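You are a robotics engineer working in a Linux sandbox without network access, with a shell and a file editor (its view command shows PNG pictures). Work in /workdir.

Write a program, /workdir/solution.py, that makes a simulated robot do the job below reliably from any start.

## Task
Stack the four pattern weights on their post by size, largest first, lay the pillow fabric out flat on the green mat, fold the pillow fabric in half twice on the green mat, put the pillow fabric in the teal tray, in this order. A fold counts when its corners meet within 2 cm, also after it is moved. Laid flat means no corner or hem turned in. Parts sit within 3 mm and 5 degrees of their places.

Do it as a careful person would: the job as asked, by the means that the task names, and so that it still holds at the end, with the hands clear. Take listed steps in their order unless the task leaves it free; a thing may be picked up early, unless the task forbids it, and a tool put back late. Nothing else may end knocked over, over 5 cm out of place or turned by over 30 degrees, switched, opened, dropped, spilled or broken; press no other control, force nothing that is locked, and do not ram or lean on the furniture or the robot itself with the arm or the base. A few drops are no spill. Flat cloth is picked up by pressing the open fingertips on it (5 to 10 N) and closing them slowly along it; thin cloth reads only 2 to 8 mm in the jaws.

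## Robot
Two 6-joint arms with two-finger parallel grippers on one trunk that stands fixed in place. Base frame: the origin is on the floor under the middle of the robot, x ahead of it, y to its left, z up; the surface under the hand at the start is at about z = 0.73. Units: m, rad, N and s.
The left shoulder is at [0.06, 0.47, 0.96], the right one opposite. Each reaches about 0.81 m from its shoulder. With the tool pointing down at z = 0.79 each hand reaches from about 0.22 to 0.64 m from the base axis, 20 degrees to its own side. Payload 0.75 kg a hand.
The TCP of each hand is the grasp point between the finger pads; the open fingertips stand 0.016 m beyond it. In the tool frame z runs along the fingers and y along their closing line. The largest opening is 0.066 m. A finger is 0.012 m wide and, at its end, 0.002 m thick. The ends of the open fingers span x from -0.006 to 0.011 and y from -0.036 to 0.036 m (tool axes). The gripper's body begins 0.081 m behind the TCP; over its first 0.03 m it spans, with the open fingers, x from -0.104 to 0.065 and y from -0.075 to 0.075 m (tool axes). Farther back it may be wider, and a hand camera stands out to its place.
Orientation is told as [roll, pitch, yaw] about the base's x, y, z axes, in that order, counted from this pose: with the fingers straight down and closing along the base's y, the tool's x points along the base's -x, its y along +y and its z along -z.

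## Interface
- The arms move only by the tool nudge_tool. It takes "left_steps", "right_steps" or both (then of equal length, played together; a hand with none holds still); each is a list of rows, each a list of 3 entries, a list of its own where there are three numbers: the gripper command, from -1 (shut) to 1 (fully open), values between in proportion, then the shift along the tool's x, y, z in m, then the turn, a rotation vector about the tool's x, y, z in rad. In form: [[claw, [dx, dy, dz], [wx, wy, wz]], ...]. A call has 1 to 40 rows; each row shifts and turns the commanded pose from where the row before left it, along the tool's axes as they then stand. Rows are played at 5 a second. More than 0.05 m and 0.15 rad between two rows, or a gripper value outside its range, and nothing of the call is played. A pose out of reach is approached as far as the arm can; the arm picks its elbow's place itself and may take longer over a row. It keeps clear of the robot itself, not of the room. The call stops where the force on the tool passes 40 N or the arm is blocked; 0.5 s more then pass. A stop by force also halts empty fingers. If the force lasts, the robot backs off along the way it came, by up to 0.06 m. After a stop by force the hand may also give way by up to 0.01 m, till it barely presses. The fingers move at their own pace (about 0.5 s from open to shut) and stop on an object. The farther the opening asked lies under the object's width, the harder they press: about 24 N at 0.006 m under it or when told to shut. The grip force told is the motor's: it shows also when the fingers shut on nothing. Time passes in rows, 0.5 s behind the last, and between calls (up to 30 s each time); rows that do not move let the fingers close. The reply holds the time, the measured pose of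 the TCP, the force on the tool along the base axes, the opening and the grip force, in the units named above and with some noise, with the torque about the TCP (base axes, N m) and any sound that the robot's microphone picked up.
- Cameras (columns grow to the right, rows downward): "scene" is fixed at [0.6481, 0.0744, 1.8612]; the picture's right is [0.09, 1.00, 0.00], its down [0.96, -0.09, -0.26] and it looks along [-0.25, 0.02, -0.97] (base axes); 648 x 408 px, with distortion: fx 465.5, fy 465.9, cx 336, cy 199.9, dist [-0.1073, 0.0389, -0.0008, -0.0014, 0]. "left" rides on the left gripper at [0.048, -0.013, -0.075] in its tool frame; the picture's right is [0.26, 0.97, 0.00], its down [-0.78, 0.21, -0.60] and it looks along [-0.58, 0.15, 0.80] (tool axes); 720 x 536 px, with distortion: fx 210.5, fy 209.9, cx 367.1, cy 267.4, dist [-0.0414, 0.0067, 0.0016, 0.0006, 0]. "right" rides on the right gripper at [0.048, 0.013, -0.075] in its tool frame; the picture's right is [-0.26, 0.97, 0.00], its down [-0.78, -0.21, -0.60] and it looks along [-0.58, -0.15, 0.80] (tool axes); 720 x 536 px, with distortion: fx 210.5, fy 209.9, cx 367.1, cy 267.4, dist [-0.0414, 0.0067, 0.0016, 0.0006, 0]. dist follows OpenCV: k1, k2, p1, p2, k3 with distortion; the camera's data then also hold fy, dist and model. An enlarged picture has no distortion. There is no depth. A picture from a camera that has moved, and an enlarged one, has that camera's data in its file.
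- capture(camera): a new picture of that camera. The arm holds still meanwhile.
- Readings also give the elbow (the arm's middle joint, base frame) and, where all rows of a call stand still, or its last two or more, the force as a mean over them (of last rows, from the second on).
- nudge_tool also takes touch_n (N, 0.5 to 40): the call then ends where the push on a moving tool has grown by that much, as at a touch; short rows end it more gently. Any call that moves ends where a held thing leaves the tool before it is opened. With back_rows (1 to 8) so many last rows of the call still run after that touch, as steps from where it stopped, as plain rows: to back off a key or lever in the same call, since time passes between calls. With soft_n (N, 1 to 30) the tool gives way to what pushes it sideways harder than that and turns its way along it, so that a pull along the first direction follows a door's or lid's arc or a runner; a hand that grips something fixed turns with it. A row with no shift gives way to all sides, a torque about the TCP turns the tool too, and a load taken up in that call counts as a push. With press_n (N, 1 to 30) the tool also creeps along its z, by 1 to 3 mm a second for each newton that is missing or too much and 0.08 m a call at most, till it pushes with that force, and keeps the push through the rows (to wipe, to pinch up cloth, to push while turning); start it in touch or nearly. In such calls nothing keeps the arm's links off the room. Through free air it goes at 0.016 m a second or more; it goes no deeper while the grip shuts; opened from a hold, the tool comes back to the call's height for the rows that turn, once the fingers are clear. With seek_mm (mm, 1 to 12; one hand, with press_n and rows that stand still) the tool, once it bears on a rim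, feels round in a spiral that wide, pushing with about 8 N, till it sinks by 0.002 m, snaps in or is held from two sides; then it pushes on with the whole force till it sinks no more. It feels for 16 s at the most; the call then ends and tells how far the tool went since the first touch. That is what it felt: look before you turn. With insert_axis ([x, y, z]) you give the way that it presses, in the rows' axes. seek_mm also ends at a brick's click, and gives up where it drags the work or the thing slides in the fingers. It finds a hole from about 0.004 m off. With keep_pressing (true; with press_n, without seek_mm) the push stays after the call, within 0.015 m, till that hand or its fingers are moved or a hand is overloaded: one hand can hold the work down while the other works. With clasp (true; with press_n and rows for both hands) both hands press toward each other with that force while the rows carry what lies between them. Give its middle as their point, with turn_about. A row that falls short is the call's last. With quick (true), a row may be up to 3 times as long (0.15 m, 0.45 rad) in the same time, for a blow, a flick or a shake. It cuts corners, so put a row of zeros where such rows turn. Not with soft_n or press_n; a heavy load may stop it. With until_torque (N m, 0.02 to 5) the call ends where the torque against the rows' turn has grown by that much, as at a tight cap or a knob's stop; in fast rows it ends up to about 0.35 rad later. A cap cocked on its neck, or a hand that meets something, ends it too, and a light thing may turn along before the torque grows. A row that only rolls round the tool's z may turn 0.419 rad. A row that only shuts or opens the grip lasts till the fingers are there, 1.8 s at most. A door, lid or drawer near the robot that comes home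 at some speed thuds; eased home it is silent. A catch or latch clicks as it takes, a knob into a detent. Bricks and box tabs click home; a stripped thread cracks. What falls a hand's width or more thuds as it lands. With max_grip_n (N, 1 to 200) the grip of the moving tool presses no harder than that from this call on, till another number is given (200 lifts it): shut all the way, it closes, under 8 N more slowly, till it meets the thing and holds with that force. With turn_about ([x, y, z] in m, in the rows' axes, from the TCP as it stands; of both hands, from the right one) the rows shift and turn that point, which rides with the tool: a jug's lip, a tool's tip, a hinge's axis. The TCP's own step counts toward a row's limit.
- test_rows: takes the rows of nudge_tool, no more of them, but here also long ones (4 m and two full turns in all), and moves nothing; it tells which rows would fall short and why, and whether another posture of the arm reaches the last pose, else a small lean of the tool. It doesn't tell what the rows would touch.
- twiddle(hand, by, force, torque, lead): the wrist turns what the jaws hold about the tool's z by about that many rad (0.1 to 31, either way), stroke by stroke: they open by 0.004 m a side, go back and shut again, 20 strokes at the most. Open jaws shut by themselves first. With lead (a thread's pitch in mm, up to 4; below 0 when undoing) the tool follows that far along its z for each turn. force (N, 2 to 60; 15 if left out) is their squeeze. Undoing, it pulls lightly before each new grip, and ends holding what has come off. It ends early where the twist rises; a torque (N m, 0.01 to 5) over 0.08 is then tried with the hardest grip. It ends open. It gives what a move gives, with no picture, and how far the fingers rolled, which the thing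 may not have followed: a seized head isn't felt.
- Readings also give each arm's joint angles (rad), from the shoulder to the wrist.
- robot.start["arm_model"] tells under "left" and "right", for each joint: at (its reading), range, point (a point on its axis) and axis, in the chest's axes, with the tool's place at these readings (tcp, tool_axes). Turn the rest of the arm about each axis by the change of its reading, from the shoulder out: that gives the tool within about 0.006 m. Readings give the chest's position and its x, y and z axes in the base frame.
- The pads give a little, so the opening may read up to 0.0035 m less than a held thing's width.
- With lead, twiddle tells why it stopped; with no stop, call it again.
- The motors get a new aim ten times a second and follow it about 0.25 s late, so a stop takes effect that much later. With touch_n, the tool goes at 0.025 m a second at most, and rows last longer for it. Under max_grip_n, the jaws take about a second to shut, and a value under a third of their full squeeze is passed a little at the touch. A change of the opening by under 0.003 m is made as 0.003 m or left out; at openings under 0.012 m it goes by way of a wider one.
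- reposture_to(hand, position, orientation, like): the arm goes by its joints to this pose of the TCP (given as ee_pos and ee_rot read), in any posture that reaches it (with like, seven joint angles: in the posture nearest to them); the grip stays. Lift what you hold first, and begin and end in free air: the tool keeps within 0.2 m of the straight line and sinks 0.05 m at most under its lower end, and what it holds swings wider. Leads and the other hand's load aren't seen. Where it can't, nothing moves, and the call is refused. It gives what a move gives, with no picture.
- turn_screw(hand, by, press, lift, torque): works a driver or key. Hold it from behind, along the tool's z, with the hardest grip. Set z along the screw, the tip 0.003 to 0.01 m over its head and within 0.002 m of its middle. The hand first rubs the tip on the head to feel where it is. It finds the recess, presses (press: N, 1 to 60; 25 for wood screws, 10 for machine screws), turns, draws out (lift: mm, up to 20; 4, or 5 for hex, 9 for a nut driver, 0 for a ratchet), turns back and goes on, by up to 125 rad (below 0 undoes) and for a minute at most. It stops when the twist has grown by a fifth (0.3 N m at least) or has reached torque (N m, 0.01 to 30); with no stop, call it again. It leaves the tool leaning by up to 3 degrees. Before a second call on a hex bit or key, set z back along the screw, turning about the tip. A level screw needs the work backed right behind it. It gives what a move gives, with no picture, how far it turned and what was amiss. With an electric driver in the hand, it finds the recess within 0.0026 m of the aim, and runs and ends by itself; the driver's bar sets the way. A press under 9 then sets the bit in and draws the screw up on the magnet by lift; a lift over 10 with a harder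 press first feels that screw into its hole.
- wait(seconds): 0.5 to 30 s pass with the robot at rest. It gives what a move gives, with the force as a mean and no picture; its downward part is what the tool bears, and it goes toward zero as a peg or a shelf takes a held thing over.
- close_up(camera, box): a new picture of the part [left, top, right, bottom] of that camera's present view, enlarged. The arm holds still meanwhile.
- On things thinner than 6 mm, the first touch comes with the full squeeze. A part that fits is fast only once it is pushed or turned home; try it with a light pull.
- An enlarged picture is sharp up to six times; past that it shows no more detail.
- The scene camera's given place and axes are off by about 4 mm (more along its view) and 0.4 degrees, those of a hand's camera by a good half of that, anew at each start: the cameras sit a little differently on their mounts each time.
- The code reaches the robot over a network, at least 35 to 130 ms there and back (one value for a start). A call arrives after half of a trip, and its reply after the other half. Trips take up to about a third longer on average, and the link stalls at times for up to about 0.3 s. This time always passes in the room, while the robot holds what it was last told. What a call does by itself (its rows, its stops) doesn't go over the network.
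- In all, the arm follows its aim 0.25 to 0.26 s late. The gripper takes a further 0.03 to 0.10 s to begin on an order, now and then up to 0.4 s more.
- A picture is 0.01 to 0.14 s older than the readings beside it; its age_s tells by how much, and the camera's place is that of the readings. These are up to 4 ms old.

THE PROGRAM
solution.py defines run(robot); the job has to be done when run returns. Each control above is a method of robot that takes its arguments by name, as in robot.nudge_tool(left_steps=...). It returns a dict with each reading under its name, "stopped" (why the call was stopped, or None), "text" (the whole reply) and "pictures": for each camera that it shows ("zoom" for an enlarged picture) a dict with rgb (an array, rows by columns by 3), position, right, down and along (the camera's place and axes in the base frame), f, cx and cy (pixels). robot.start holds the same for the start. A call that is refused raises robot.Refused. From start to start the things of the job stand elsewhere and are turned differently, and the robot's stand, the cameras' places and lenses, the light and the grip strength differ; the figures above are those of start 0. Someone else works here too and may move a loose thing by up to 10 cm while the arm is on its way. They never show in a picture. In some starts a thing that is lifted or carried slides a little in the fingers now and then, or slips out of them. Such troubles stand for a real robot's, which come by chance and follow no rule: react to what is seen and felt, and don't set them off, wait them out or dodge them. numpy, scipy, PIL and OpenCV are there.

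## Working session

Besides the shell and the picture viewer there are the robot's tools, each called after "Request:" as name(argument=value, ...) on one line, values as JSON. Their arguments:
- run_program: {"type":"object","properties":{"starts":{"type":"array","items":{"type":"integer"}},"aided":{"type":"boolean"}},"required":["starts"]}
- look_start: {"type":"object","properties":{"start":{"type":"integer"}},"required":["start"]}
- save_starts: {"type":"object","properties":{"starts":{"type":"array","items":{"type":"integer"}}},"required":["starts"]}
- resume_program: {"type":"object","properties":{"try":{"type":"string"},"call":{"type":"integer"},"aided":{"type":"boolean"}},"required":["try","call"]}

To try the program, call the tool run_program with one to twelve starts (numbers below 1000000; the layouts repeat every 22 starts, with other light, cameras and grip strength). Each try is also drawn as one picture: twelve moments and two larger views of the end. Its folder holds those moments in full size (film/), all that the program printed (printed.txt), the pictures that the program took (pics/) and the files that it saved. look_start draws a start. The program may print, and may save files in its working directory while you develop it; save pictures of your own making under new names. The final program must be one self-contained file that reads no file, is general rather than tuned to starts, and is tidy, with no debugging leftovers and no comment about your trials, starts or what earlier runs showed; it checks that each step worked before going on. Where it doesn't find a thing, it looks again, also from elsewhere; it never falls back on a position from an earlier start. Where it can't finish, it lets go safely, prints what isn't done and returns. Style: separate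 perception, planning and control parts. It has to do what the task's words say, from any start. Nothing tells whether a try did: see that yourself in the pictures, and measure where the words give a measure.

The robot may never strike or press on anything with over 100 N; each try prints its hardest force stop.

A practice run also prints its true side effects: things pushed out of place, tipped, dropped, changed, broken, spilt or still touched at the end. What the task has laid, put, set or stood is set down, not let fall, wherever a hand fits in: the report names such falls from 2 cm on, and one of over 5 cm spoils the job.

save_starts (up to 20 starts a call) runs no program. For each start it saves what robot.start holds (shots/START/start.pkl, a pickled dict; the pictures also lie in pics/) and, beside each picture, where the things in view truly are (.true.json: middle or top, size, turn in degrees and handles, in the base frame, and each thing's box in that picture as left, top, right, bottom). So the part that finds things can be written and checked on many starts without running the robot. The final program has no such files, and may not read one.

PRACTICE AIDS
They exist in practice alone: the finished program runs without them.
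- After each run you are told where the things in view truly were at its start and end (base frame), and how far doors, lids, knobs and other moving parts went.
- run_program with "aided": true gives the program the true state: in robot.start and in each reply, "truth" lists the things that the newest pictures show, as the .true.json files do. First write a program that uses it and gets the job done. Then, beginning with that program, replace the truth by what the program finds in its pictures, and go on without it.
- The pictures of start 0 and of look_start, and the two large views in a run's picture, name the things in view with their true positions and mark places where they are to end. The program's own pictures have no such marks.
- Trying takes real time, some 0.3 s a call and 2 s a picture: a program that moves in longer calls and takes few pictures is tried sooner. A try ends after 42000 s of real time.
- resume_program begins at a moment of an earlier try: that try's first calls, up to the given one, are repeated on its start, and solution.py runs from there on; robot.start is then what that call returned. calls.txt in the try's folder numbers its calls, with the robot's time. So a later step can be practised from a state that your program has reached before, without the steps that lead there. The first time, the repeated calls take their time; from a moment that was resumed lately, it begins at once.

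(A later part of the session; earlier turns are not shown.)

```bash
cd /workdir; cat e58.py; cat dev.py
```

```text
def shot(rig,tag,pic=True):
    t=rig.tip('right'); v=rig.hand_view('right') if pic else rig.scene_view(); C=TC3(); mv=KEEP['mv']; st=KEEP['st']; o=1000*np.r_[KEEP['off'][:2],-.73]
    log('NOTE',tag,'mv',ss(C[mv[0]]+o),ss(C[mv[1]]-C[mv[0]]),'st',ss(C[st[0]]+o),ss(C[st[1]]-C[st[0]]),'o%.1f'%(1000*rig.opening('right')))
def first(rig,table):
    seen=look_at_fabric(rig,table); gaps()
    ends=np.array([c.place for c in seen.corners()])[np.array([(2,3),(0,1)])].mean(1)
    grips={h:plan_crease(rig.arms[h],table,seen,ends[::int(SIDE[h])],SINGLE_PLEAT,Hold(V.get('in',0.022),0.0,0.0)) for h in HANDS}
    F1=Fold(SINGLE_PLEAT,np.array([0.155,0.435])); goal=Rectangle(np.array(V.get('at',[0.495,-0.035])),None,V.get('yaw',0.12))
    travel(rig,grips,PLEAT_WIDTH); grips=take_pleats(rig,centre_on_crease(rig,grips),SINGLE_PLEAT,np.zeros(2))
    up,down=plan_trail(grips,F1,goal,1); rig.move(up,speed=0.12,rest=2); rig.move(down,speed=0.12,rest=2)
    unscoop(rig,['right'],goal.axes[:,0],0.03); rig.scene_view(); C=TC3(); k=np.argsort(-C[:,1]); KEEP.update(mv=sorted(k[:2]),st=sorted(k[2:]),goal=tuple(goal))
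    shot(rig,'F1',False); log('NOTE at',Spy.n)
def jaw_pose(lower,yaw,lean,opening,side=1):
    d=heading(yaw); axes=hand_axes(side*leftward(d),lean,d); n=axes[:,1]*np.sign(axes[2,1])
    return Pose(lower+opening/2*n,axes)
def main(robot):
    rig,table=resumed(robot); log('NOTE',str(V).replace("'",'').replace(' ',''))
    if 'goal' not in KEEP: first(rig,table)
    goal=Rectangle(*KEEP['goal']); u,e=goal.axes.T; pair=TC()[KEEP['mv']].mean(0); A=rig.goal('left'); yaw=goal.yaw+V.get('phi',0.6); d=heading(yaw); lean=V.get('lean',0.9)
    spot=pair+V.get('deep',0.018)*u-V.get('inset',0.016)*e
    B=lambda back,z,o=0.066: jaw_pose(above(spot-back*d,z),yaw,lean,o)
    rig.move({'right':raised(rig.goal('right'),0.05)},jaws={'right':0.066}); rig.move({'right':B(0.06,0.06)},speed=0.15); rig.move({'right':B(0.045,0.004)},speed=0.1,rest=1); where(rig); shot(rig,'ready')
    for du,de,z in V['lifts']:
        rig.move({'left':Pose(above(A.point[:2]+du*u+de*e,z),A.axes)},speed=0.1,rest=2); shot(rig,f'A{du},{de},{z}')
    if V.get('stop')==1: return
    rig.steer('right',B(0.006,0.002),0.05); where(rig,'right'); shot(rig,'in')
    rig.move({'left':Pose(above(A.point[:2]-0.012*u,0.03),A.axes),'right':Pose(rig.goal('right').point+np.r_[0.006*d,0],rig.goal('right').axes)},speed=0.06,rest=1); shot(rig,'low')
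    g=rig.goal('right'); n=g.axes[:,1]*np.sign(g.axes[2,1]); rig.move({'right':Pose(g.point-0.028*n,g.axes)},speed=0.03,jaws={'right':0.0015},rest=3); shot(rig,'shut')
    rig.move({h:raised(rig.goal(h),0.04) for h in HANDS},speed=0.06,rest=1); shot(rig,'up'); log('NOTE at',Spy.n)


# ---------------------------------------------------------------- development hooks
import pickle, time, base64, zlib, traceback
np.set_printoptions(precision=4, suppress=True, linewidth=220)
_LOG = open('log.txt', 'w'); _VIEWS = []; _T0 = time.time()
def log(*a): print(f'[{Spy.n} {Spy.t:.0f}s {time.time()-_T0:.0f}r]', *a, file=_LOG, flush=True)
class Spy:
    n = 0; t = 0.; truth = {}; rig = None; states = {}
    def __init__(s, robot): s._r = robot; s.start = robot.start; s.Refused = robot.Refused; Spy.truth = {t['name']: t for t in robot.start.get('truth', [])}
    def __getattr__(s, name):
        def call(**kw):
            Spy.n += 1
            r = getattr(s._r, name)(**kw); Spy.t = r.get('t', Spy.t)
            Spy.truth.update({t['name']: t for t in r.get('truth', [])})
            extra = [l for l in r['text'].split('\n') if not l.startswith(('t:', 'left_', 'right_', 'chest', 'left joints', 'right joints', 'taken', 'stops so far')) and 'of its own' not in l]
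            if extra: log('   >>', name, extra)
            if Spy.rig is not None:
                d = {k: v for k, v in Spy.rig.__dict__.items() if k in ('command', 'aim', 'lead', 'jaws', 'reading', 'adrift')}
                if 't' in r: d['reading'] = r
                d['reading'] = {k: v for k, v in d['reading'].items() if k not in ('pictures', 'truth', 'text', 'arm_model')}
                d['command'] = {h: tuple(p) for h, p in d['command'].items()}
                Spy.states[Spy.n] = pickle.dumps(d)
            return r
        return call
def _spy_view(name):
    plain = getattr(Rig, name)
    def f(self, *a, **k):
        v = plain(self, *a, **k)
        _VIEWS.append(dict(n=Spy.n, kind=name, hand=a[0] if a and isinstance(a[0], str) else None, pose=tuple(v.pose), focal=v.focal, centre=v.centre, distortion=v.distortion,
                           png=cv2.imencode('.jpg', v.rgb, [cv2.IMWRITE_JPEG_QUALITY, 96, cv2.IMWRITE_JPEG_SAMPLING_FACTOR, cv2.IMWRITE_JPEG_SAMPLING_FACTOR_444])[1], tips={h: tuple(self.tip(h)) for h in HANDS}, opening={h: self.opening(h) for h in HANDS}, truth=dict(Spy.truth)))
        return v
    setattr(Rig, name, f)
_spy_view('hand_view'); _spy_view('scene_view')
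_plain_init = Rig.__init__
def _init(self, robot): _plain_init(self, robot); Spy.rig = self
Rig.__init__ = _init
def where(rig, *hands):
    for h in hands or HANDS:
        t, g = rig.tip(h), rig.goal(h)
        log('  ', h, t.point, 'err', (1000 * (t.point - g.point)).round(1), np.degrees(turn_vector(t.axes @ g.axes.T)).round(1), 'F', rig.reading[h + '_wrist_force'], 'o', rig.opening(h), 'q', rig.angles(h).round(2))
def fab():
    f = Spy.truth.get('pillow fabric')
    if f: log('   fabric', f['own_corners'], 'open', f['lies_open'], 'top', f['top_z'], {k: v for k, v in f.items() if k not in ('name', 'corners', 'own_corners', 'lies_open', 'top_z', 'centre')}); return np.array(f['own_corners'])
def off_truth(name, p):
    name = {0.058: 'large', 0.05: 'medium', 0.042: 'small', 0.034: 'tiny'}[name] + ' pattern weight' if not isinstance(name, str) else {'basket': 'remnant basket', 'weight tray': 'pattern weight tray'}.get(name, name)
    if name in Spy.truth and 'off' in KEEP: return 'off', (1000 * (p - KEEP['off'][:2] - Spy.truth[name]['centre'][:2])).round(1).tolist(), Spy.truth[name]['centre'][2]
KEEP = {}
def restore(robot):
    D = pickle.loads(zlib.decompress(base64.b64decode(STATE)))
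    key = lambda r: np.r_[r['t'], r['left_ee_pos'], r['right_ee_pos']]
    d = min(D, key=lambda d: np.abs(key(pickle.loads(d['state'])['reading']) - key(robot.start)).sum()); Spy.which = D.index(d) if 0 else [x is d for x in D].index(True)
    log('resumed', d['name'], d['n'], key(pickle.loads(d['state'])['reading']) - key(robot.start))
    real = robot.start; robot.start = d['start']
    for p in robot.start['pictures'].values(): p['rgb'] = np.zeros(p['rgb'], np.uint8)
    rig = Rig(robot); rig.__dict__.update(pickle.loads(d['state'])); rig.command = {h: Pose(*p) for h, p in rig.command.items()}
    for h in HANDS: rig.arms[h].errors = d['errors'][h]
    rig.scene.pose = Pose(*d['scene']); Spy.n = d['n']; KEEP.update(d['keep'])
    return rig, Rectangle(*KEEP['mat'])
def run(robot):
    spy = Spy(robot)
    try: main(spy)
    except BaseException: log(traceback.format_exc()); print(traceback.format_exc()[-600:])
    rig = Spy.rig; st = dict(spy.start); st['pictures'] = {c: {**p, 'rgb': p['rgb'].shape} for c, p in st['pictures'].items()}
    pickle.dump(dict(start=st, states=Spy.states, errors={h: rig.arms[h].errors for h in HANDS}, scene=tuple(rig.scene.pose), keep=KEEP), open('state.pkl', 'wb'))
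    pickle.dump(_VIEWS, open('views.pkl', 'wb')); log('end')
FOCALS=[465,328,323,335,377,316,358,452,301,287,336,358,420,373,321,294,409,330,454,510,494,323]
def variant(rig, starts):
    return int(np.argmin([abs(FOCALS[s] + 0.5 - rig.scene.focal[0]) for s in starts]))
def true_obstacles():
    out = []; off = KEEP['off'][:2]
    for name, size, h in (('teal tray', None, 0.04), ('remnant basket', None, 0.06), ('pattern weight tray', None, 0.012), ('weight post', 0.088, 0.012), ('weight post', 0.05, 0.084)):
        t = Spy.truth.get(name)
        if t: out.append(Obstacle(Rectangle.around(Rectangle(np.array(t['centre'][:2]) + off, np.array([size, size] if size else t['size'][:2]), 0 if size else np.radians(t['yaw'])).corners), h))
        else: log('no truth of', name)
    return out
def gaps():
    if not Spy.truth: return
    C = np.array(Spy.truth['pillow fabric']['own_corners']); D = 1000 * length(C[:, None] - C[None]); log('   GAPS', [int(D[a, b]) for a, b in ((0, 1), (1, 2), (2, 3), (3, 0), (0, 2), (1, 3))])

def held_corners(rig):
    if not Spy.truth: return ''
    C=np.array(Spy.truth['pillow fabric']['own_corners'])+KEEP['off']
    return ' '.join(f"{h[0]}{np.argmin(d)}:{1000*d.min():.0f}" for h in HANDS for d in [length(C-rig.tip(h).point)])
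def tip_error(rig,h,tip):
    if not Spy.truth: return tip
    C=np.array(Spy.truth['pillow fabric']['own_corners'])+KEEP['off']; k=np.argmin(C[:,2]); top=rig.tip(OTHER[h]).point
    return str((1000*(top[2]-C[:,2])).round().astype(int).tolist()).replace(' ','')+('None' if tip is None else str((1000*(tip-C[k])@turn(bearing(rig.arms[h].outward(top))*UP)).round().astype(int).tolist()).replace(' ',''))
def which_corner(tip):
    if not Spy.truth: return ''
    d=length(TC()-tip.place); return f'c{np.argmin(d)}:{1000*d.min():.0f}'
def TC(): return np.array(Spy.truth['pillow fabric']['own_corners'])[:,:2]+KEEP['off'][:2]
def cg(tag=''):
    if not Spy.truth: return
    C=np.array(Spy.truth['pillow fabric']['own_corners']); C=1000*(C-[0,0,.73]); D=length(C[:,None]-C[None])
    if D.max()>200: out=pairs()
    else: out=[int(D.max())]+(C-[*C[:,:2].mean(0),0]).round().astype(int).tolist()
    log('NOTE',tag+str(out).replace(' ',''))
def mark():
    if Spy.truth: C=np.array(Spy.truth['pillow fabric']['own_corners']); k=sorted(np.argsort(C[:,2])[:2],key=lambda i:C[i,1]); KEEP['mark']=(k,C[k,:2])
def moved():
    if Spy.truth: k,B=KEEP['mark']; log('NOTE mv'+str((1000*(np.array(Spy.truth['pillow fabric']['own_corners'])[k,:2]-B)).round().astype(int).tolist()).replace(' ',''))
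def top_error(place):
    if not Spy.truth: return ''
    C=np.array(Spy.truth['pillow fabric']['own_corners'])+KEEP['off']; k=np.argmax(C[:,2]-(length(C[:,:2]-place)>0.06))
    return str((1000*(place-C[k,:2])).round().astype(int).tolist()).replace(' ','')
def resumed(robot):
    rig,mat=restore(robot); table=Table(mat); view=rig.scene_view()
    for name,t in (('teal tray','teal tray'),('basket','remnant basket'),('weight tray','pattern weight tray')):
        table.see_vessel(view,name,np.array(Spy.truth[t]['centre'][:2]) if t in Spy.truth else np.array([.65,.33]),0.1)
    survey(rig,table); return rig,table
def polar(tag):
    f=Spy.truth['pillow fabric']; C=1000*np.array(f['own_corners']); m=C[:,:2].mean(0); r=unit(m-1000*np.array(f['centre'][:2]))
    P=(C[:,:2]-m)@np.array([r,leftward(r)]).T; s=lambda v:str(v.round().astype(int).tolist()).replace(' ','')
    log('NOTE',tag,int(length(C[:,None]-C[None]).max()),'r'+s(P[:,0]),'t'+s(P[:,1]),'z'+s(C[:,2]-730))
def modes(tag):
    if not Spy.truth: return
    f=Spy.truth['pillow fabric']; C=1000*np.array(f['own_corners']); m=C[:,:2].mean(0); r=unit(m-1000*np.array(f['centre'][:2]))
    P=(C[:,:2]-m)@np.array([r,leftward(r)*KEEP.get('tsign',1)]).T; s=lambda v:str(v.round().astype(int).tolist()).replace(' ','')
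    M=np.array([[1,-1,-1,1],[-1,-1,1,1],[1,-1,1,-1]])/2   # half c0c3 - c1c2, inner - outer, skew
    log('NOTE',tag,int(length(C[:,None]-C[None]).max()),'r'+s(M@P[:,0])+'t'+s(M@P[:,1])+'z%d'%(C[:,2].max()-730))
def TC3(): return 1000*np.array(Spy.truth['pillow fabric']['own_corners'])
def ss(v): return str(np.round(v).astype(int).tolist()).replace(' ','')
def pairs(): C=TC3(); return ss(C[0]-C[1])+ss(C[3]-C[2])
P=dict(b1=0.002,t1=0.,bl=0.002,br=0.002,inset=0.025,lean=0.5,swing=0)
CHOICES={}
def draw(rig):
    rng=KEEP.setdefault('rng',np.random.default_rng(int(rig.scene.focal[0]*100)+KEEP.get('seed',0)))
    for k,v in CHOICES.items(): P[k]=v[rng.integers(len(v))]
    log('NOTE P',' '.join(f'{k}={P[k]}' for k in CHOICES))
def swing_test(rig,fold):
    g={h:rig.goal(h) for h in HANDS}
    if P['swing'] and fold is FIRST_FOLD and g['left'].point[2]>0.85:
        cg('pre'); rig.move({h:[raised(shifted(g[h],[d,0]),0.02) for d in [0,-0.092]*4] for h in HANDS},speed=0.24,rest=4); rig.move(g,speed=0.1,rest=3)
def true_slant():
    if not Spy.truth: return ''
    d=TC()[1]-TC()[3]; return np.sign(d[0]*d[1])
def halves():
    C=TC3(); j=int(np.argsort(length(C-C[0]))[1]); KEEP['H']=np.array([1 if i in (0,j) else -1 for i in range(4)]); KEEP['L']=np.array([1 if i in (0,4-j) else -1 for i in range(4)])
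    KEEP['L']*=1 if KEEP['L']@C[:,2]>0 else -1
def md(tag,r):
    """modes along r (from the crease to the ends) and t (from the first crease to the hems): half, outer-inner, skew"""
    C=TC3(); r=unit(np.array(r,float)); t=leftward(r); t=t*np.sign(t@(C[:,:2].mean(0)-1000*np.array(Spy.truth['pillow fabric']['centre'][:2])))
    H=KEEP['H']*(1 if KEEP['H']@C[:,2]>0 else -1); M=np.array([H,KEEP['L'],[1,-1,1,-1]])/2
    log('NOTE',tag,int(length(C[:,None]-C[None]).max()),'r'+ss(M@C[:,:2]@r)+'t'+ss(M@C[:,:2]@t)+'z'+ss(C[:,2]-730))
def two(tag):
    C=TC3(); j=np.argsort(length(C-C[0]))[1]; k,l=[i for i in (1,2,3) if i!=j]; log('NOTE',tag,f'0-{j}'+ss(C[0]-C[j])+f'{k}-{l}'+ss(C[k]-C[l]))
```

```bash
cd /workdir; cat src/00_head.py src/40_fabric_plan.py
```

```text
"""Stack the pattern weights on their post, then spread, fold and put away the pillow fabric.

Parts, in order: geometry, perception (pictures to places), planning (places to
hand poses), control (hand poses to robot calls) and the job that ties them up.

All places are told in the base frame as pinned to the cutting mat: its inch grid
is the target against which the scene camera and both arms are calibrated.
"""
import re
from collections import namedtuple
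from itertools import product

import cv2
import numpy as np
from scipy import ndimage
from scipy.interpolate import interp1d
from scipy.optimize import least_squares
from scipy.spatial.transform import Rotation

STEPS = ("stack the weights on their post", "lay the fabric out flat", "fold it in half twice", "put it in the teal tray")
FABRIC_ROUNDS = 8
HANDS = ("left", "right")
OTHER = {"left": "right", "right": "left"}
SIDE = {"left": 1.0, "right": -1.0}
TABLE_Z = 0.73
GRID_PITCH = 0.0254
MAT_SIZE = np.array([0.42, 0.52])
FULL_OPENING = 0.066
FINGERTIP = np.array([0.003, 0.0, 0.0155])  # from the TCP, in tool axes
FABRIC_SIZE = np.array([0.31, 0.435])
WEIGHT_DIAMETERS = (0.058, 0.050, 0.042, 0.034)
WEIGHT_THICKNESS = 0.014
WEIGHT_HOLE = 0.011
WEIGHT_UNDER_TIPS = 0.0025  # how far a held weight stands out below the fingertips
POST_BASE_DIAMETER = 0.09
POST_BASE_HEIGHT = 0.012
POST_HEIGHT = 0.084
TRAVEL_HEIGHT = 0.125
PINCH_PUSH = 4.5
FABRIC_GRIP = 0.002  # the opening that holds the fabric without creasing it for good
AIR_GRIP = 0.0008  # the opening that holds a single corner
FOUR_PLIES = 0.0029  # the least that the jaws then read with four plies between them
STROKING_JAWS = 0.006
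PLEAT_WIDTH = 0.048  # how much of a hem a pinch gathers
HEM_SPAN = 0.35  # between two hands that hold a long hem taut by its gathered ends
TOOL_DOWN = np.diag([-1.0, 1.0, -1.0])
UP = np.array([0.0, 0.0, 1.0])


class StepFailed(Exception):
    """A step of the job cannot be completed."""


class Mishap(Exception):
    """The fabric has not gone as meant, and has to be taken up afresh."""


# ======================================================================== geometry

Pose = namedtuple("Pose", "point axes")


def turn(vector):
    """Rotation matrix of a rotation vector."""
    return cv2.Rodrigues(np.asarray(vector, float))[0]


def turn_vector(matrix):
    return Rotation.from_matrix(matrix).as_rotvec()


def length(vectors):
    return np.linalg.norm(vectors, axis=-1)


def unit(vectors):
    return np.asarray(vectors) / np.maximum(length(vectors), 1e-9)[..., None]


def bearing(vector):
    return float(np.arctan2(vector[1], vector[0]))


def wrapped(angle):
    return (angle + np.pi) % (2 * np.pi) - np.pi


def heading(angle):
    return np.stack([np.cos(angle), np.sin(angle)], -1)


def leftward(vector):
    """A plane vector turned by a quarter turn."""
    return np.array([-vector[1], vector[0]])


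def above(places, height=0.0):
    """Points at a height over the table."""
    places = np.asarray(places, float)[..., :2]
    return np.concatenate([places, np.full_like(places[..., :1], TABLE_Z + height)], -1)


def blend(first, second, share):
    swing = turn_vector(first.axes.T @ second.axes)
    return Pose(first.point + share * (second.point - first.point), first.axes @ turn(share * swing))


class Rectangle(namedtuple("Rectangle", "middle size yaw")):
    """A rectangle on the table; its first axis is the one nearer to the base's x."""

    @classmethod
    def around(cls, places):
        middle, size, degrees = cv2.minAreaRect(np.float32(places[:, :2] * 1000))
        quarters = round(degrees / 90)
        size = size[::-1] if quarters % 2 else size
        return cls(np.array(middle) / 1000, np.array(size) / 1000, np.radians(degrees - 90 * quarters))

    @property
    def axes(self):
        return np.array([heading(self.yaw), leftward(heading(self.yaw))]).T

    @property
    def corners(self):
        return self.place(np.array([[-1, -1], [1, -1], [1, 1], [-1, 1]]) * self.size / 2)

    @property
    def diagonals(self):
        """The directions in which the corners point."""
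        return heading(self.yaw + np.pi / 4 * np.array([-3, -1, 1, 3]))

    def grown(self, margin):
        return self._replace(size=self.size + 2 * margin)

    def place(self, local):
        return self.middle + np.asarray(local) @ self.axes.T

    def local(self, places):
        return (np.asarray(places)[..., :2] - self.middle) @ self.axes

    def depth(self, places):
        """How far places lie inside the outline; negative outside."""
        return (self.size / 2 - np.abs(self.local(places))).min(-1)


# How far inside the rim the fingertips are set down, how wide they open, and the angle from a tip's
# middle line to the pleat that they raise.
Bite = namedtuple("Bite", "margin opening slant")
HEAP_BITE = Bite(0.008, 0.05, 0.0)
# Where a hand has a corner, along and across the corner's middle line, and how it is turned from that line.
Grip = namedtuple("Grip", "offset skew")
HANGING_GRIP = Grip(np.array([0.022, 0.0]), 0.0)
# How much fabric the jaws gather, how hard they press on it, and between which openings they then hold
# a clean pleat: a thinner one lacks a layer, and a thicker one is bunched.
Pleat = namedtuple("Pleat", "width push thickness")
SINGLE_PLEAT = Pleat(PLEAT_WIDTH, 7.0, (0.0, 0.004))
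DOUBLE_PLEAT = Pleat(FULL_OPENING, 14.0, (0.0029, 0.0045))
PACKET_PLEAT = Pleat(FULL_OPENING, 14.0, (0.0029, 0.02))
# How a fold's crease is taken, and the size that it leaves.
Fold = namedtuple("Fold", "pleat size")
FIRST_FOLD = Fold(SINGLE_PLEAT, FABRIC_SIZE[::-1] * [0.5, 1])
SECOND_FOLD = Fold(DOUBLE_PLEAT, FABRIC_SIZE / 2)
# How far from a crease's end a hand pinches, how far it leans away from the other hand,
# and how far it keeps to that side of the crease which lies ahead, with the left hand to the left.
Hold = namedtuple("Hold", "inset lean bias")


def hem_bite(hand, way):
    """The bite that gathers the end of a hem which both hands will hold, and will lay down going ahead (1) or back (-1)."""
    return Bite(0.01, PLEAT_WIDTH, -way * SIDE[hand] * np.pi / 4)


def plan_pinch(arm, table, place, facing, opening, twist, lean=(0, 0)):
    """The pose that sets both fingertips on the fabric about a place, and what it costs."""
    pose, cost = hand_pose(arm, above(place, table.floor_at(place)), facing, table.obstacles, opening, twist,
                           level=True, inside=table.vessels.get(table.vessel_at(place)), lean=lean)
    return raised(pose, 0.001 + 0.004 * abs(pose.axes[2, 0])), cost


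def plan_bite(arm, table, tip, bite, swing=0.0):
    """The pose in which to pinch a tip that will then be turned by some angle, and what it costs."""
    edges = heading(bearing(tip.inward) + np.array([-np.pi / 4, np.pi / 4]))
    outward = bearing(arm.outward(tip.place))
    facing = heading(outward + min((wrapped(bearing(tip.inward) + bite.slant + half - outward) for half in (0, np.pi)),
                                   key=lambda twist: max(1.3 * abs(twist), abs(twist + swing))))
    for freedom in (1.5, 0.2):
        place = tip.place + (bite.margin + bite.opening / 2 * np.abs(edges @ leftward(facing))) @ edges
        pose, cost = plan_pinch(arm, table, place, facing, bite.opening, freedom)
        facing = facing_of(pose)
    return pose, cost


def grip_on(corner, pose):
    return Grip(np.array([corner.inward, leftward(corner.inward)]) @ (pose.point[:2] - corner.place),
                bearing(facing_of(pose)) - bearing(corner.inward))


def plan_release(arm, table, grip, corner):
    """The pose in which a hand has a held corner in a given place."""
    place = corner.place + grip.offset @ [corner.inward, leftward(corner.inward)]
    return plan_pinch(arm, table, place, heading(bearing(corner.inward) + grip.skew), PLEAT_WIDTH, 0.8)[0]


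def plan_scoop(arm, table, seen):
    """The pose with one fingertip on the mat before the packet's closed end, and the other on its four layers."""
    ahead, way = seen.box.axes.T
    return plan_pinch(arm, table, seen.rim_toward(way) + (0.005 - FULL_OPENING / 2) * way, ahead, FULL_OPENING, 0.0)[0]


def plan_tray_entry(tray):
    """The poses through which the hand draws the packet over the tray's nearer end wall and onto its floor.

    The fingers end up leaning, so that they clear the far wall and the held end falls outward."""
    ahead = tray.axes[:, 0]
    return [Pose(above(tray.place((0.0, past - tray.size[1] / 2)), height), turn(lean * np.r_[ahead, 0]) @ hand_axes(ahead))
            for past, height, lean in ((-0.05, 0.075, 0.0), (0.03, 0.07, 0.0), (0.1, 0.035, 0.2), (0.2, 0.025, 0.35), (0.2, 0.013, 0.35))]


def plan_heap_grip(arms, table, seen, tried):
    """The hand and the place on its rim by which to lift a heap of fabric, away from places tried in vain.

    In a vessel the fingers have most room at the middle of a side."""
    tips, vessel = seen.corners() + seen.tips(), table.vessels.get(table.vessel_at(seen.middle))
    if vessel:
        floor = vessel.outline.grown(-0.012)
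        tips = [Tip(floor.place(side * floor.size / 2 + aside * leftward(side)), -floor.axes @ side, np.pi + 3 * abs(aside))
                for side, aside in product(heading(np.arange(4) * np.pi / 2), (-0.035, -0.012, 0.012, 0.035))]

    def cost(option):
        hand, tip = option
        return (0.03 * plan_bite(arms[hand], table, tip, HEAP_BITE)[1] + 0.5 * abs(tip.angle - np.pi / 2)
                + 2 * abs(table.mat.local(tip.place)[1]) + 0.8 * tip.place[0]
                + 0.2 * sum(length(tip.place - place) < 0.015 for place in tried))

    return min(product(HANDS, tips), key=cost)


def crowding(table, spot):
    """By how much the flat fabric on a spot would come too near to what stands around."""
    rim = np.linspace(spot.corners, np.roll(spot.corners, 1, axis=0), 16)
    return max(0.015 - clearance(table.obstacles, above(rim)).min(), 0)


def plan_spot(table):
    """Where the flat fabric is to lie: on the mat, near the robot, and clear of what stands around."""
    mat, tall = table.mat, [thing for thing in table.obstacles if thing.height > 0.02]

    def cost(spot):
        elbow_room = clearance(tall, above(spot.corners))
        return (30 * crowding(table, spot) + 30 * max(0.015 - mat.depth(spot.corners).min(), 0)
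                + 30 * np.sum(np.maximum(0.09 - elbow_room, 0) ** 2) + abs(spot.middle[0] - 0.46) + 3 * spot.yaw ** 2
                + 0.5 * abs(mat.local(spot.middle)[1]))

    return min((Rectangle(mat.place((x, y)), FABRIC_SIZE, mat.yaw + yaw) for x, y, yaw in product(
        np.arange(-0.04, 0.041, 0.01), np.arange(-0.05, 0.051, 0.005), np.arange(-0.2, 0.21, 0.04))), key=cost)


def next_corner(arm, table, seen, bite, held, loosed):
    """The corner that shares a long hem with a held one, once the fabric has been trailed away from the robot
    by that corner and by another point; None if it is hidden. It trails on that point's side."""
    tips = [tip for tip in seen.tips() if tip.angle < 2.1 and tip.place[0] < seen.rim[:, 0].min() + 0.08
            and length(tip.place - held[:2]) > length(tip.place - loosed[:2]) - 0.02
            and plan_bite(arm, table, tip, bite)[1] < 10]
    return min(tips, key=lambda tip: abs(length(above(tip.place) - held) - HEM_SPAN - 0.03), default=None)


def plan_stretch(seen, line):
    """The strokes, by hand, that draw the fabric taut between a right and a left corner."""
    right, left = (seen.corners()[index] for index in line)
    pull = unit(left.place - right.place) * np.clip(seen.shortfall(line) / 2 + 0.004, 0.005, 0.04)
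    return {hand: (corner.place + 0.035 * corner.inward, SIDE[hand] * pull) for hand, corner in zip(HANDS, (left, right))}


def plan_stroke(arm, table, place, shift):
    """The pose in which shut fingertips begin a stroke, and what it costs."""
    floor, inside = table.floor_at(place), table.vessels.get(table.vessel_at(place))
    pose, cost = max((hand_pose(arm, above(end, floor), None, table.obstacles, STROKING_JAWS, 1.5, inside=inside)
                      for end in (place, place + shift)), key=lambda option: option[1])
    return Pose(above(place, floor + 0.002), pose.axes), cost


def plan_rub(arms, table, seen, index):
    """How to roll a turned-in corner open: the hand that rubs outward over it, its shift, and where both hands
    begin, as the other one holds the fabric down; None if they cannot get there."""
    hand, corner, outward = HANDS[index < 2], seen.corners()[index].place, seen.box.diagonals[index]
    plans = {OTHER[hand]: plan_stroke(arms[OTHER[hand]], table, corner - 0.28 * outward, np.zeros(2)),
             hand: plan_stroke(arms[hand], table, corner - 0.035 * outward, 0.065 * outward)}
    if max(cost for _, cost in plans.values()) < 10:
        return hand, 0.065 * outward, {side: pose for side, (pose, _) in plans.items()}
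    return None


def plan_fold_spot(arms, table, lying):
    """Where to slide the flat fabric, so that a hand reaches the middle of its far hem nearly upright."""
    def cost(spot):
        arm, ahead = arms["left" if spot.middle[1] > 0 else "right"], spot.axes[:, 0]
        return (plan_pinch(arm, table, spot.place((0.135, 0.0)), ahead, PLEAT_WIDTH, 0.0)[1] + 30 * crowding(table, spot)
                + 2 * max(-table.mat.depth(spot.corners).min(), 0) + 30 * max(0.24 - spot.corners[:, 0].min(), 0)
                + 3 * length(spot.corners - lying.corners).mean())

    return min((Rectangle(np.array([x, side * y]), FABRIC_SIZE, side * yaw) for x, y, yaw, side in product(
        np.arange(0.41, 0.45, 0.01), np.arange(0.04, 0.11, 0.015), (-0.08, 0.0, 0.08), (-1, 1))), key=cost)


def plan_quarter_turn(arms, table, lying):
    """The poses through which shut fingertips near its two ends turn the folded fabric, till its crease is on the left."""
    paths = {hand: [] for hand in HANDS}
    for share, hand in product(np.linspace(0, 1, 10), HANDS):
        stage = Rectangle((1 - share) * lying.middle + share * np.array([0.45, 0.02]), None, (1 - share) * lying.yaw - share * 1.5)
        place = stage.place((0.0, SIDE[hand] * (0.115 + 0.003 * share)))
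        pose, _ = hand_pose(arms[hand], above(place, 0.002), heading(stage.yaw + 0.75 - 0.75 * SIDE[hand]), table.obstacles,
                            STROKING_JAWS, lean=0.3 * arms[hand].outward(place))
        paths[hand].append(raised(pose, 0.005 * length(pose.axes[2, :2])))
    return paths


def plan_crease(arm, table, seen, ends, pleat, hold):
    """The pose that pinches the fabric near the first end of a crease; the ends are listed from its arm's on."""
    inward = unit(ends[1] - ends[0])
    end = next(place for place in ends[0] + np.arange(-0.03, 0.2, 0.001)[:, None] * inward if seen.depth(place) > 0)
    place = end + hold.inset * inward + np.sign(arm.shoulder[1]) * hold.bias * leftward(inward)
    pose, cost = plan_pinch(arm, table, place, inward * np.copysign(1, inward @ arm.outward(end)), pleat.width, 0.0,
                            hold.lean * inward)
    log('cost', cost, pose.point, pose.axes[:, 2])  #dev
    if cost > 10:
        raise Mishap("a crease is out of reach")
    return pose


def plan_first_crease(arms, table, seen, skew):
    """The poses that pinch the middles of the long hems. The near hand makes room for the far one."""
    far = "left" if seen.middle[1] > 0 else "right"
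    ends = np.array([corner.place for corner in seen.corners()])[np.array([(1, 2), (0, 3)])].mean(1)
    grips = {far: plan_crease(arms[far], table, seen, ends, SINGLE_PLEAT, Hold(0.03, 0.0, P["b1"] + P["t1"] * skew * SIDE[far]))}
    lean = min(length(grips[far].axes[:2, 2]) + 0.1, 5 * (ends[1, 0] - 0.2))
    hold = Hold(0.025, lean, P["b1"] - P["t1"] * skew * SIDE[far])
    return {**grips, OTHER[far]: plan_crease(arms[OTHER[far]], table, seen, ends[::-1], SINGLE_PLEAT, hold)}


def plan_second_crease(arms, table, seen, skew):
    """The poses that pinch the middles of the first crease and of the short hems."""
    ends = np.array([corner.place for corner in seen.corners()])[np.array([(2, 3), (0, 1)])].mean(1)
    holds = {"left": Hold(0.011, 0.1, skew * P["bl"]), "right": Hold(P["inset"], P["lean"], skew * P["br"])}
    return {hand: plan_crease(arms[hand], table, seen, ends[::int(SIDE[hand])], DOUBLE_PLEAT, holds[hand]) for hand in HANDS}


def plan_packet_spot(table, way):
    """Where the hands are to lay the second crease down, going ahead (1) or back (-1),
    so that the packet lies on the mat in line with the tray."""
    tray, mat = table.vessels["teal tray"].outline, table.mat
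    place = tray.place((0.043 * way, -0.35))
    place[1] = min(place[1], 0.11)
    return tray._replace(middle=mat.place(np.clip(mat.local(place), (-0.15 if way < 0 else 0.02, -0.15), (0.05, 0.11))))


def plan_trail(grips, fold, goal, way):
    """The poses through which two hands lift the fabric by its crease, turn that across a goal,
    and trail the fabric down going ahead (1) or back (-1): so far that every layer is drawn straight."""
    middle, crease = (grips["left"].point + grips["right"].point) / 2, grips["left"].point - grips["right"].point
    swing, drop, drag = wrapped(goal.yaw - bearing(-leftward(crease[:2]))), fold.size[0] - fold.pleat.width / 2 + 0.012, 0.1
    start = goal.place((-way * (drop + drag + 0.015), 0.0))
    stations = [((1 - share) * middle[:2] + share * start, drop + 0.028, share) for share in np.linspace(0, 1, 7)]
    stations += [(goal.place((-way * short, 0.0)), height, 1.0) for short, height in (
        (drop + drag, drop), (drop + drag - 0.07, drop - 0.02), (drag + 0.02, 0.08), (drag - 0.03, 0.02), (0.0, 0.008))]
    paths = {hand: [] for hand in HANDS}
    for (place, height, share), (hand, grip) in product(stations, grips.items()):
        tilt = share * np.clip(3 * (place[0] - 0.47), 0, 0.7)
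        axes = turn(share * swing * UP) @ turn(-tilt * unit(crease))
        paths[hand].append(Pose(above(place, height) + 0.99 * axes @ (grip.point - middle), axes @ grip.axes))
    return {hand: path[:7] for hand, path in paths.items()}, {hand: path[7:] for hand, path in paths.items()}


def held_across(spot, ahead, span, height):
    """Both hands' points when they hold an edge across a spot, some way ahead of its middle."""
    return {hand: above(spot.place((ahead, SIDE[hand] * span / 2)), height) for hand in HANDS}


def landing(drop, height):
    """For fabric that hangs down by a drop: how far short of its place and how high the held edge
    goes on the way down, so that the rest trails out behind it."""
    return [(drop + 0.05, drop + 0.04), (drop + 0.05, drop + 0.015), (0.78 * drop, 0.78 * drop),
            (0.03, 0.02 + height), (0.0, height)]


def plan_carry(arms, table, facings, stations):
    """Each holding hand's poses through stations, which tell the fingertips' points by hand.

    Two hands that hold the fabric up lean away from each other, so that they keep clear of it."""
    paths = {hand: [] for hand in stations[0]}
    for station in stations:
        middle = np.mean(list(station.values()), axis=0)
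        for hand, point in station.items():
            lean = unit((middle - point)[:2]) * max(point[2] - TABLE_Z, 1.2 - 7 * length((middle - point)[:2]))
            outward = bearing(arms[hand].outward(point))
            facing = heading(outward + np.clip(wrapped(bearing(facings[hand]) - outward), -2.4, 2.4))
            paths[hand].append(hand_pose(arms[hand], point, facing, table.obstacles, 0.03, 0.3, lean=lean,
                                         inside=table.vessels.get(table.vessel_at(point)))[0])
    return paths
```

```bash
cd /workdir; cat src/80_fold.py src/55_hands.py src/35_reach.py
```

```text
def slide_within_reach(rig, table, seen):
    """Slide the flat fabric to where the hands reach both ends of its first crease; tells its silhouette."""
    spot = plan_fold_spot(rig.arms, table, seen.box)
    log('fold spot', spot)  #dev
    for _ in range(3):
        gaps()  #dev
        if length(spot.place((0.125, 0.0)) - seen.box.place((0.125, 0.0))) < 0.012:
            break
        places = {hand: corner.place + 0.045 * corner.inward for hand, corner in seen.hem(-1).items()}
        stroke(rig, table, {hand: (place, spot.place(seen.box.local(place)) - place) for hand, place in places.items()})
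        seen = look_afresh(rig, table)
    if seen.area < 0.96 * FABRIC_SIZE.prod():
        raise Mishap("the fabric has rucked up")
    return seen


def centre_on_crease(rig, grips):
    """Look from just above the grips, and tell them as shifted onto the fabric's middle line."""
    rig.move({hand: raised(grip, 0.02) for hand, grip in grips.items()}, rest=1)
    centred = {}
    for hand, grip in grips.items():
        across = unit(grip.axes[:2, 1])
        centred[hand] = shifted(grip, across * (mirror_line(rig.hand_view(hand), grip.point, across) or 0.0))
    return centred


def take_pleats(rig, grips, pleat, aside):
    """Gather all layers in clean pleats; tells the grips. Jaws that have not got one let it out, and try a little aside."""
    grips, trying = dict(grips), grips
    for way in (1, -2, 1.5, -1, 0):
        if not press_down(rig, trying, pleat.push):
            raise Mishap("a hand was stopped on its way")
        rig.set_jaws(dict.fromkeys(trying, FABRIC_GRIP), rows=7)
        rig.move({hand: raised(grip, 0.012) for hand, grip in trying.items()}, speed=0.05, rest=2)
        for h in trying: log('PINCHED', h, rig.opening(h))  #dev
        grips.update(trying)
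        trying = {hand: grip for hand, grip in trying.items() if not pleat.thickness[0] < rig.opening(hand) < pleat.thickness[1]}
        if not trying:
            return grips
        press_down(rig, trying)
        rig.set_jaws(dict.fromkeys(trying, pleat.width), rows=6)
        rig.move({hand: raised(grip, 0.03) for hand, grip in trying.items()}, speed=0.1)
        trying = {hand: shifted(grip, way * aside) for hand, grip in trying.items()}
    raise Mishap("the jaws get no clean hold of all layers")


def fold_in_half(rig, table, fold, grips, goal, way):
    """Lift the fabric by the line where it is to crease, so that its halves hang together, and trail it down on the mat."""
    if not travel(rig, grips, fold.pleat.width):
        raise Mishap("a hand was stopped on its way")
    grips = take_pleats(rig, centre_on_crease(rig, grips), fold.pleat, 0.004 * unit(grips["left"].point - grips["right"].point)[:2])
    for paths in plan_trail(grips, fold, goal, way):
        if not rig.move(paths, speed=0.12, rest=2):
            raise Mishap("a hand was stopped on its way")
        swing_test(rig, fold); cg()  #dev
    unscoop(rig, HANDS, way * goal.axes[:, 0], 0.03)
    return check_fold(look_afresh(rig, table), fold)


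def check_fold(seen, fold):
    cg('FOLD'); log('NOTE size', *(1000 * (seen.box.size - fold.size)).round(), round(seen.area / fold.size.prod(), 3))  #dev
    if np.abs(seen.box.size - fold.size).max() > 0.04:
        raise Mishap("the fabric's corners do not meet")
    return seen


def fold_twice(rig, table, seen, skew):
    """Fold the flat fabric across its length and then across its width; tells the packet's silhouette.

    Askew fabric leaves the lower layer standing out at one end, which meets its mates best if it lands on top."""
    seen = slide_within_reach(rig, table, seen)
    goal = Rectangle(table.mat.place((-0.165, 0.0)) * [1, 0.5], None, 0.0)
    seen = fold_in_half(rig, table, FIRST_FOLD, plan_first_crease(rig.arms, table, seen, skew), goal, -1)
    swivel(rig, plan_quarter_turn(rig.arms, table, seen.box))
    grips = plan_second_crease(rig.arms, table, look_afresh(rig, table), skew)
    cg('SW')  #dev
    return fold_in_half(rig, table, SECOND_FOLD, grips, plan_packet_spot(table, -skew), -skew)


def put_in_tray(rig, table, seen):
    """Take the packet by its closed end and draw it over the tray's wall, so that its layers stay lying on each other."""
    grips = {"left": plan_scoop(rig.arms["left"], table, seen)}
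    travel(rig, grips, PACKET_PLEAT.width)
    take_pleats(rig, grips, PACKET_PLEAT, -0.004 * seen.box.axes[:, 1])
    survey(rig, table)
    tray = table.vessels["teal tray"].outline
    if not rig.move({"left": plan_tray_entry(tray)}, speed=0.08, rest=1):
        raise Mishap("a hand was stopped on its way")
    unscoop(rig, ["left"], tray.axes[:, 1], 0.04)
    seen = check_fold(look_afresh(rig, table), SECOND_FOLD)
    log('NOTE in', round(1000 * table.vessels["teal tray"].outline.depth(seen.rim).min()))  #dev
    if table.vessels["teal tray"].outline.depth(seen.rim).min() < -0.01:
        raise Mishap("the packet hangs over the tray's wall")


def put_fabric_away(rig, table, to_do):
    """Spread the fabric, fold it and put it in the tray; after a mishap it is taken up afresh."""
    tried = []
    for _ in range(FABRIC_ROUNDS):
        try:
            to_do[:] = STEPS[1:]
            seen, skew = spread_out(rig, table, tried)
            log('NOTE FLAT', round(Spy.t), skew, true_slant()); draw(rig)  #dev
            to_do.pop(0)
            seen = fold_twice(rig, table, seen, skew)
            to_do.pop(0)
            put_in_tray(rig, table, seen)
            if Spy.t < KEEP.get('again', 0): continue  #dev
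            return to_do.pop(0)
        except Mishap as mishap:
            log('NOTE MISHAP', mishap)  #dev
            trouble = str(mishap)
            set_down(rig, table)
    raise StepFailed(trouble)


def run(robot):
    rig, to_do = Rig(robot), list(STEPS)
    try:
        table = Table(calibrate(rig))
        park(rig)
        survey(rig, table)
        stack_weights(rig, table)
        put_fabric_away(rig, table, to_do)
    except StepFailed as trouble:
        print(f"Stopped, as {trouble}. Not done: {'; '.join(to_do)}.")
def travel(rig, poses, opening=None, rest=0):
    """Go over everything on the table to above the given poses."""
    paths = {}
    for hand, pose in poses.items():
        paths[hand] = [end if end.point[2] > TABLE_Z + TRAVEL_HEIGHT else Pose(above(end.point, TRAVEL_HEIGHT), end.axes)
                       for end in (rig.goal(hand), pose)]
    return rig.move(paths, speed=0.23, jaws=None if opening is None else dict.fromkeys(poses, opening), rest=rest)


def carry(rig, table, facings, stations, speed=0.2, rest=0):
    """Lead the hands that hold the fabric through stations."""
    if not rig.move(plan_carry(rig.arms, table, facings, stations), speed, rest=rest):
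        raise Mishap("a hand was stopped on its way")


def press_down(rig, poses, push=PINCH_PUSH):
    """Set the fingertips of one or both hands down with a push; False if they are stopped on the way."""
    if max(rig.goal(hand).point[2] - pose.point[2] for hand, pose in poses.items()) > 0.025:
        rig.move({hand: raised(pose, 0.012) for hand, pose in poses.items()})
    touches = {hand: shifted(pose, rig.miss(hand)[:2]) for hand, pose in poses.items()}
    for again in range(4):
        aims = {hand: [touch, rig.arms[hand].pressing(touch, rig.aim[hand], push)][bool(again):] for hand, touch in touches.items()}
        if not rig.move(aims, speed=0.06):
            return False
        where(rig, *aims)  #dev
        errors = {hand: rig.tip(hand).point[2] - touch.point[2] for hand, touch in touches.items()}
        touches = {hand: raised(touches[hand], error) for hand, error in errors.items() if abs(error) > 0.0015}
        if not touches:
            break
    return True


def sweep(rig, ends, opening):
    """Draw fingertips that bear on the fabric along the table to their ends."""
    for _ in range(2):
        rig.move({hand: shifted(rig.goal(hand), end - rig.tip(hand).point[:2]) for hand, end in ends.items()},
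                 speed=0.04, jaws=dict.fromkeys(ends, opening))
        where(rig)  #dev
    [rig.hand_view(h) for h in ends if KEEP.get('peek')]  #dev


def lift_off(rig, hands):
    rig.move({hand: Pose(rig.tip(hand).point + 0.07 * UP, rig.goal(hand).axes) for hand in hands}, speed=0.15)


def gather(rig, hand, pose):
    """Take hold of the uppermost fold of a heap: a bunch of folds would tangle in the jaws."""
    for height in np.arange(0.031, 0.0, -0.008):
        rig.set_jaws({hand: HEAP_BITE.opening})
        rig.move({hand: raised(pose, height)}, speed=0.12)
        where(rig, hand); rig.hand_view(hand)  #dev
        rig.set_jaws({hand: AIR_GRIP}, rows=4)
        log('PINCHED', hand, rig.opening(hand))  #dev
        if rig.opening(hand) > 0.0015:
            break
    rig.move({hand: raised(pose, height + 0.03)}, speed=0.1)
    rig.hand_view(hand)  #dev


def pinch(rig, hand, pose):
    """Gather a pleat of the uppermost layer between the fingertips; tells where they were set down."""
    press_down(rig, {hand: pose})
    grip = rig.tip(hand)
    rig.set_jaws({hand: FABRIC_GRIP})
    rig.move({hand: raised(pose, 0.035)}, speed=0.1)
    log('PINCHED', hand, rig.opening(hand)); rig.hand_view(hand)  #dev
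    return grip


def let_go(rig, hands, opening):
    """Open the jaws and draw the fingers straight up."""
    rig.set_jaws(dict.fromkeys(hands, opening))
    lift_off(rig, hands)


def unpinch(rig, table, grips, corners):
    """Set the held corners of a hem down in their places.

    The hands come down toward each other, so that the loose ends trail out behind them and are not
    turned under. The opening fingers then draw the pleats out flat."""
    across = unit(corners["left"].place - corners["right"].place)
    ends = {hand: plan_release(rig.arms[hand], table, grips[hand], corners[hand]) for hand in HANDS}
    rig.move({hand: raised(shifted(end, -0.008 * SIDE[hand] * across), 0.02) for hand, end in ends.items()}, speed=0.12)
    pleats = {hand: end for hand, end in ends.items() if grips[hand] is not HANGING_GRIP}
    press_down(rig, {hand: shifted(end, -0.034 * SIDE[hand] * across) for hand, end in pleats.items()})
    for hand, end in pleats.items():
        sweep(rig, {hand: end.point[:2] + 0.003 * SIDE[hand] * across}, PLEAT_WIDTH)
    lift_off(rig, pleats)
    for hand in set(ends) - set(pleats):
        rig.move({hand: raised(ends[hand], 0.004)}, speed=0.1)
        let_go(rig, [hand], FULL_OPENING)


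def unscoop(rig, hands, outward, opening):
    """Let go of a crease by drawing the outer fingers away, so that it falls outward."""
    poses = {hand: rig.goal(hand) for hand in hands}
    rig.move({hand: Pose(point + np.copysign(opening / 2, axes[:2, 1] @ outward) * axes[:, 1], axes)
              for hand, (point, axes) in poses.items()}, 0.04, dict.fromkeys(hands, opening))
    lift_off(rig, hands)


def swivel(rig, paths):
    """Turn folded fabric on the mat under the fingertips."""
    starts = {hand: path[0] for hand, path in paths.items()}
    travel(rig, starts, STROKING_JAWS)
    press_down(rig, starts, 7.0)
    rig.move({hand: [Pose(pose.point + rig.goal(hand).point - path[0].point, pose.axes) for pose in path[1:]]
              for hand, path in paths.items()}, speed=0.06)
    where(rig)  #dev
    lift_off(rig, paths)
    rig.move({hand: shifted(rig.goal(hand), -0.08 * rig.arms[hand].outward(path[-1].point)) for hand, path in paths.items()})


def rub(rig, hand, shift, starts):
    """Hold the fabric down with one hand, and let the other one's fingertips slide lightly over it."""
    if travel(rig, starts, STROKING_JAWS):
        press_down(rig, {OTHER[hand]: starts[OTHER[hand]]}, 11.0)
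        press_down(rig, {hand: starts[hand]}, 1.5)
        rig.move({hand: shifted(rig.goal(hand), shift)}, speed=0.04)
        lift_off(rig, HANDS)


def stroke(rig, table, strokes, push=PINCH_PUSH):
    """Shift the fabric under the fingertips of one or both hands; a stroke tells a place and a shift."""
    plans = {hand: plan_stroke(rig.arms[hand], table, *path) for hand, path in strokes.items()}
    poses = {hand: pose for hand, (pose, _) in plans.items()}
    if max(cost for _, cost in plans.values()) < 10 and travel(rig, poses, STROKING_JAWS):
        press_down(rig, poses, push)
        sweep(rig, {hand: rig.tip(hand).point[:2] + shift for hand, (_, shift) in strokes.items()}, STROKING_JAWS)
        lift_off(rig, strokes)


def hand_shape(opening):
    """Points on the outside of a hand, from the point between its fingertips, in tool axes."""
    halves = [(0.005 + 0.38 * back, opening / 2 + 0.002 + 0.42 * back, back) for back in np.linspace(0, 0.063, 8)]
    halves += [(0.022, 0.076, 0.09), (0.022, 0.05, 0.09), (0.0, 0.076, 0.09), (0.035, 0.035, 0.19)]
    points = [(a * x, b * y, -back) for x, y, back in halves for a, b in product((-1, 1), repeat=2)]
    camera_and_mount = [(0.04, 0.089), (0.06, 0.089), (-0.075, 0.122), (-0.105, 0.11), (-0.118, 0.135)]
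    return np.array(points + [(x, y, -back) for x, back in camera_and_mount for y in (-0.024, 0, 0.024)])


def clearance(obstacles, points, inside=None):
    """How far points lie from the nearest obstacle; the one given as `inside` is hollow."""
    least = np.full(points.shape[:-1], 1.0)
    for obstacle in obstacles:
        aside = obstacle.outline.depth(points) * (1 if obstacle is inside else -1)
        least = np.minimum(least, np.maximum(aside, points[..., 2] - TABLE_Z - obstacle.height))
    return least


def hand_pose(arm, point, facing=None, obstacles=(), opening=0.0, twist=0.0, level=False, inside=None, lean=(0, 0)):
    """The pose that gets the fingertips to a point clear of obstacles, as upright and as nearly
    facing a given way as can be; also what that costs, which is over 10 if it cannot be done.

    twist: how far the hand may be turned from that way.  level: both fingertips at one height.
    lean: the way that the fingers had best point, as long as their angle from upright."""
    outward = arm.outward(point)
    wanted = bearing(outward if facing is None else facing)
    leans = np.arange(-0.6, 1.5, 0.06)
    turns, ahead, aside = (part.ravel() for part in np.meshgrid(
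        np.linspace(-twist, twist, 1 + 2 * int(twist / 0.1)), leans, [0.0] if level else np.linspace(-0.48, 0.48, 9)))
    toward = heading(wanted + turns) if level else outward[None]
    toward = toward * np.where(toward @ outward < 0, -1, 1)[:, None]
    tilts = ahead[:, None] * toward[:, ::-1] * [1, -1] + aside[:, None] * toward
    axes = (Rotation.from_rotvec(np.c_[tilts, np.zeros(len(tilts))])
            * Rotation.from_rotvec((wanted + turns)[:, None] * UP)).as_matrix() @ TOOL_DOWN
    shape = hand_shape(opening)
    body = point + shape @ axes.transpose(0, 2, 1)
    over_table = (body[..., 2] - TABLE_Z)[:, shape[:, 2] < -0.05].min(1)
    gap = np.minimum(clearance(obstacles, body, inside).min(1), over_table)
    short = arm.overreach(point, axes)
    cost = (turns ** 2 + length(tilts + leftward(lean)) ** 2 + 6000 * np.maximum(0.018 - gap, 0) ** 2
            + 10 * (gap < 0) + (short > 0) * (20 + 1000 * short))
    best = np.argmin(cost)
    return Pose(np.asarray(point, float), axes[best]), cost[best]


def reaching(arm, point, facing=None):
    """An easy pose in free air."""
    return hand_pose(arm, point, facing)[0]


def side_pose(arm, point, back=0.0, aside=0.0, lean=1.4):
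    """A nearly level hand in line with its arm, some way back from a point and swung aside about the shoulder."""
    outward = heading(bearing(arm.outward(point)) + aside)
    place = arm.shoulder[:2] + (length(point[:2] - arm.shoulder[:2]) - back) * outward
    return Pose(np.r_[place, point[2]], hand_axes(outward, lean))


def facing_of(pose):
    """The way that a hand would face if it were stood upright."""
    return unit(leftward(-pose.axes[:2, 1]) - pose.axes[:2, 0])


def shifted(pose, shift):
    return Pose(pose.point + np.r_[shift, 0], pose.axes)


def raised(pose, height):
    return Pose(pose.point + height * UP, pose.axes)
```

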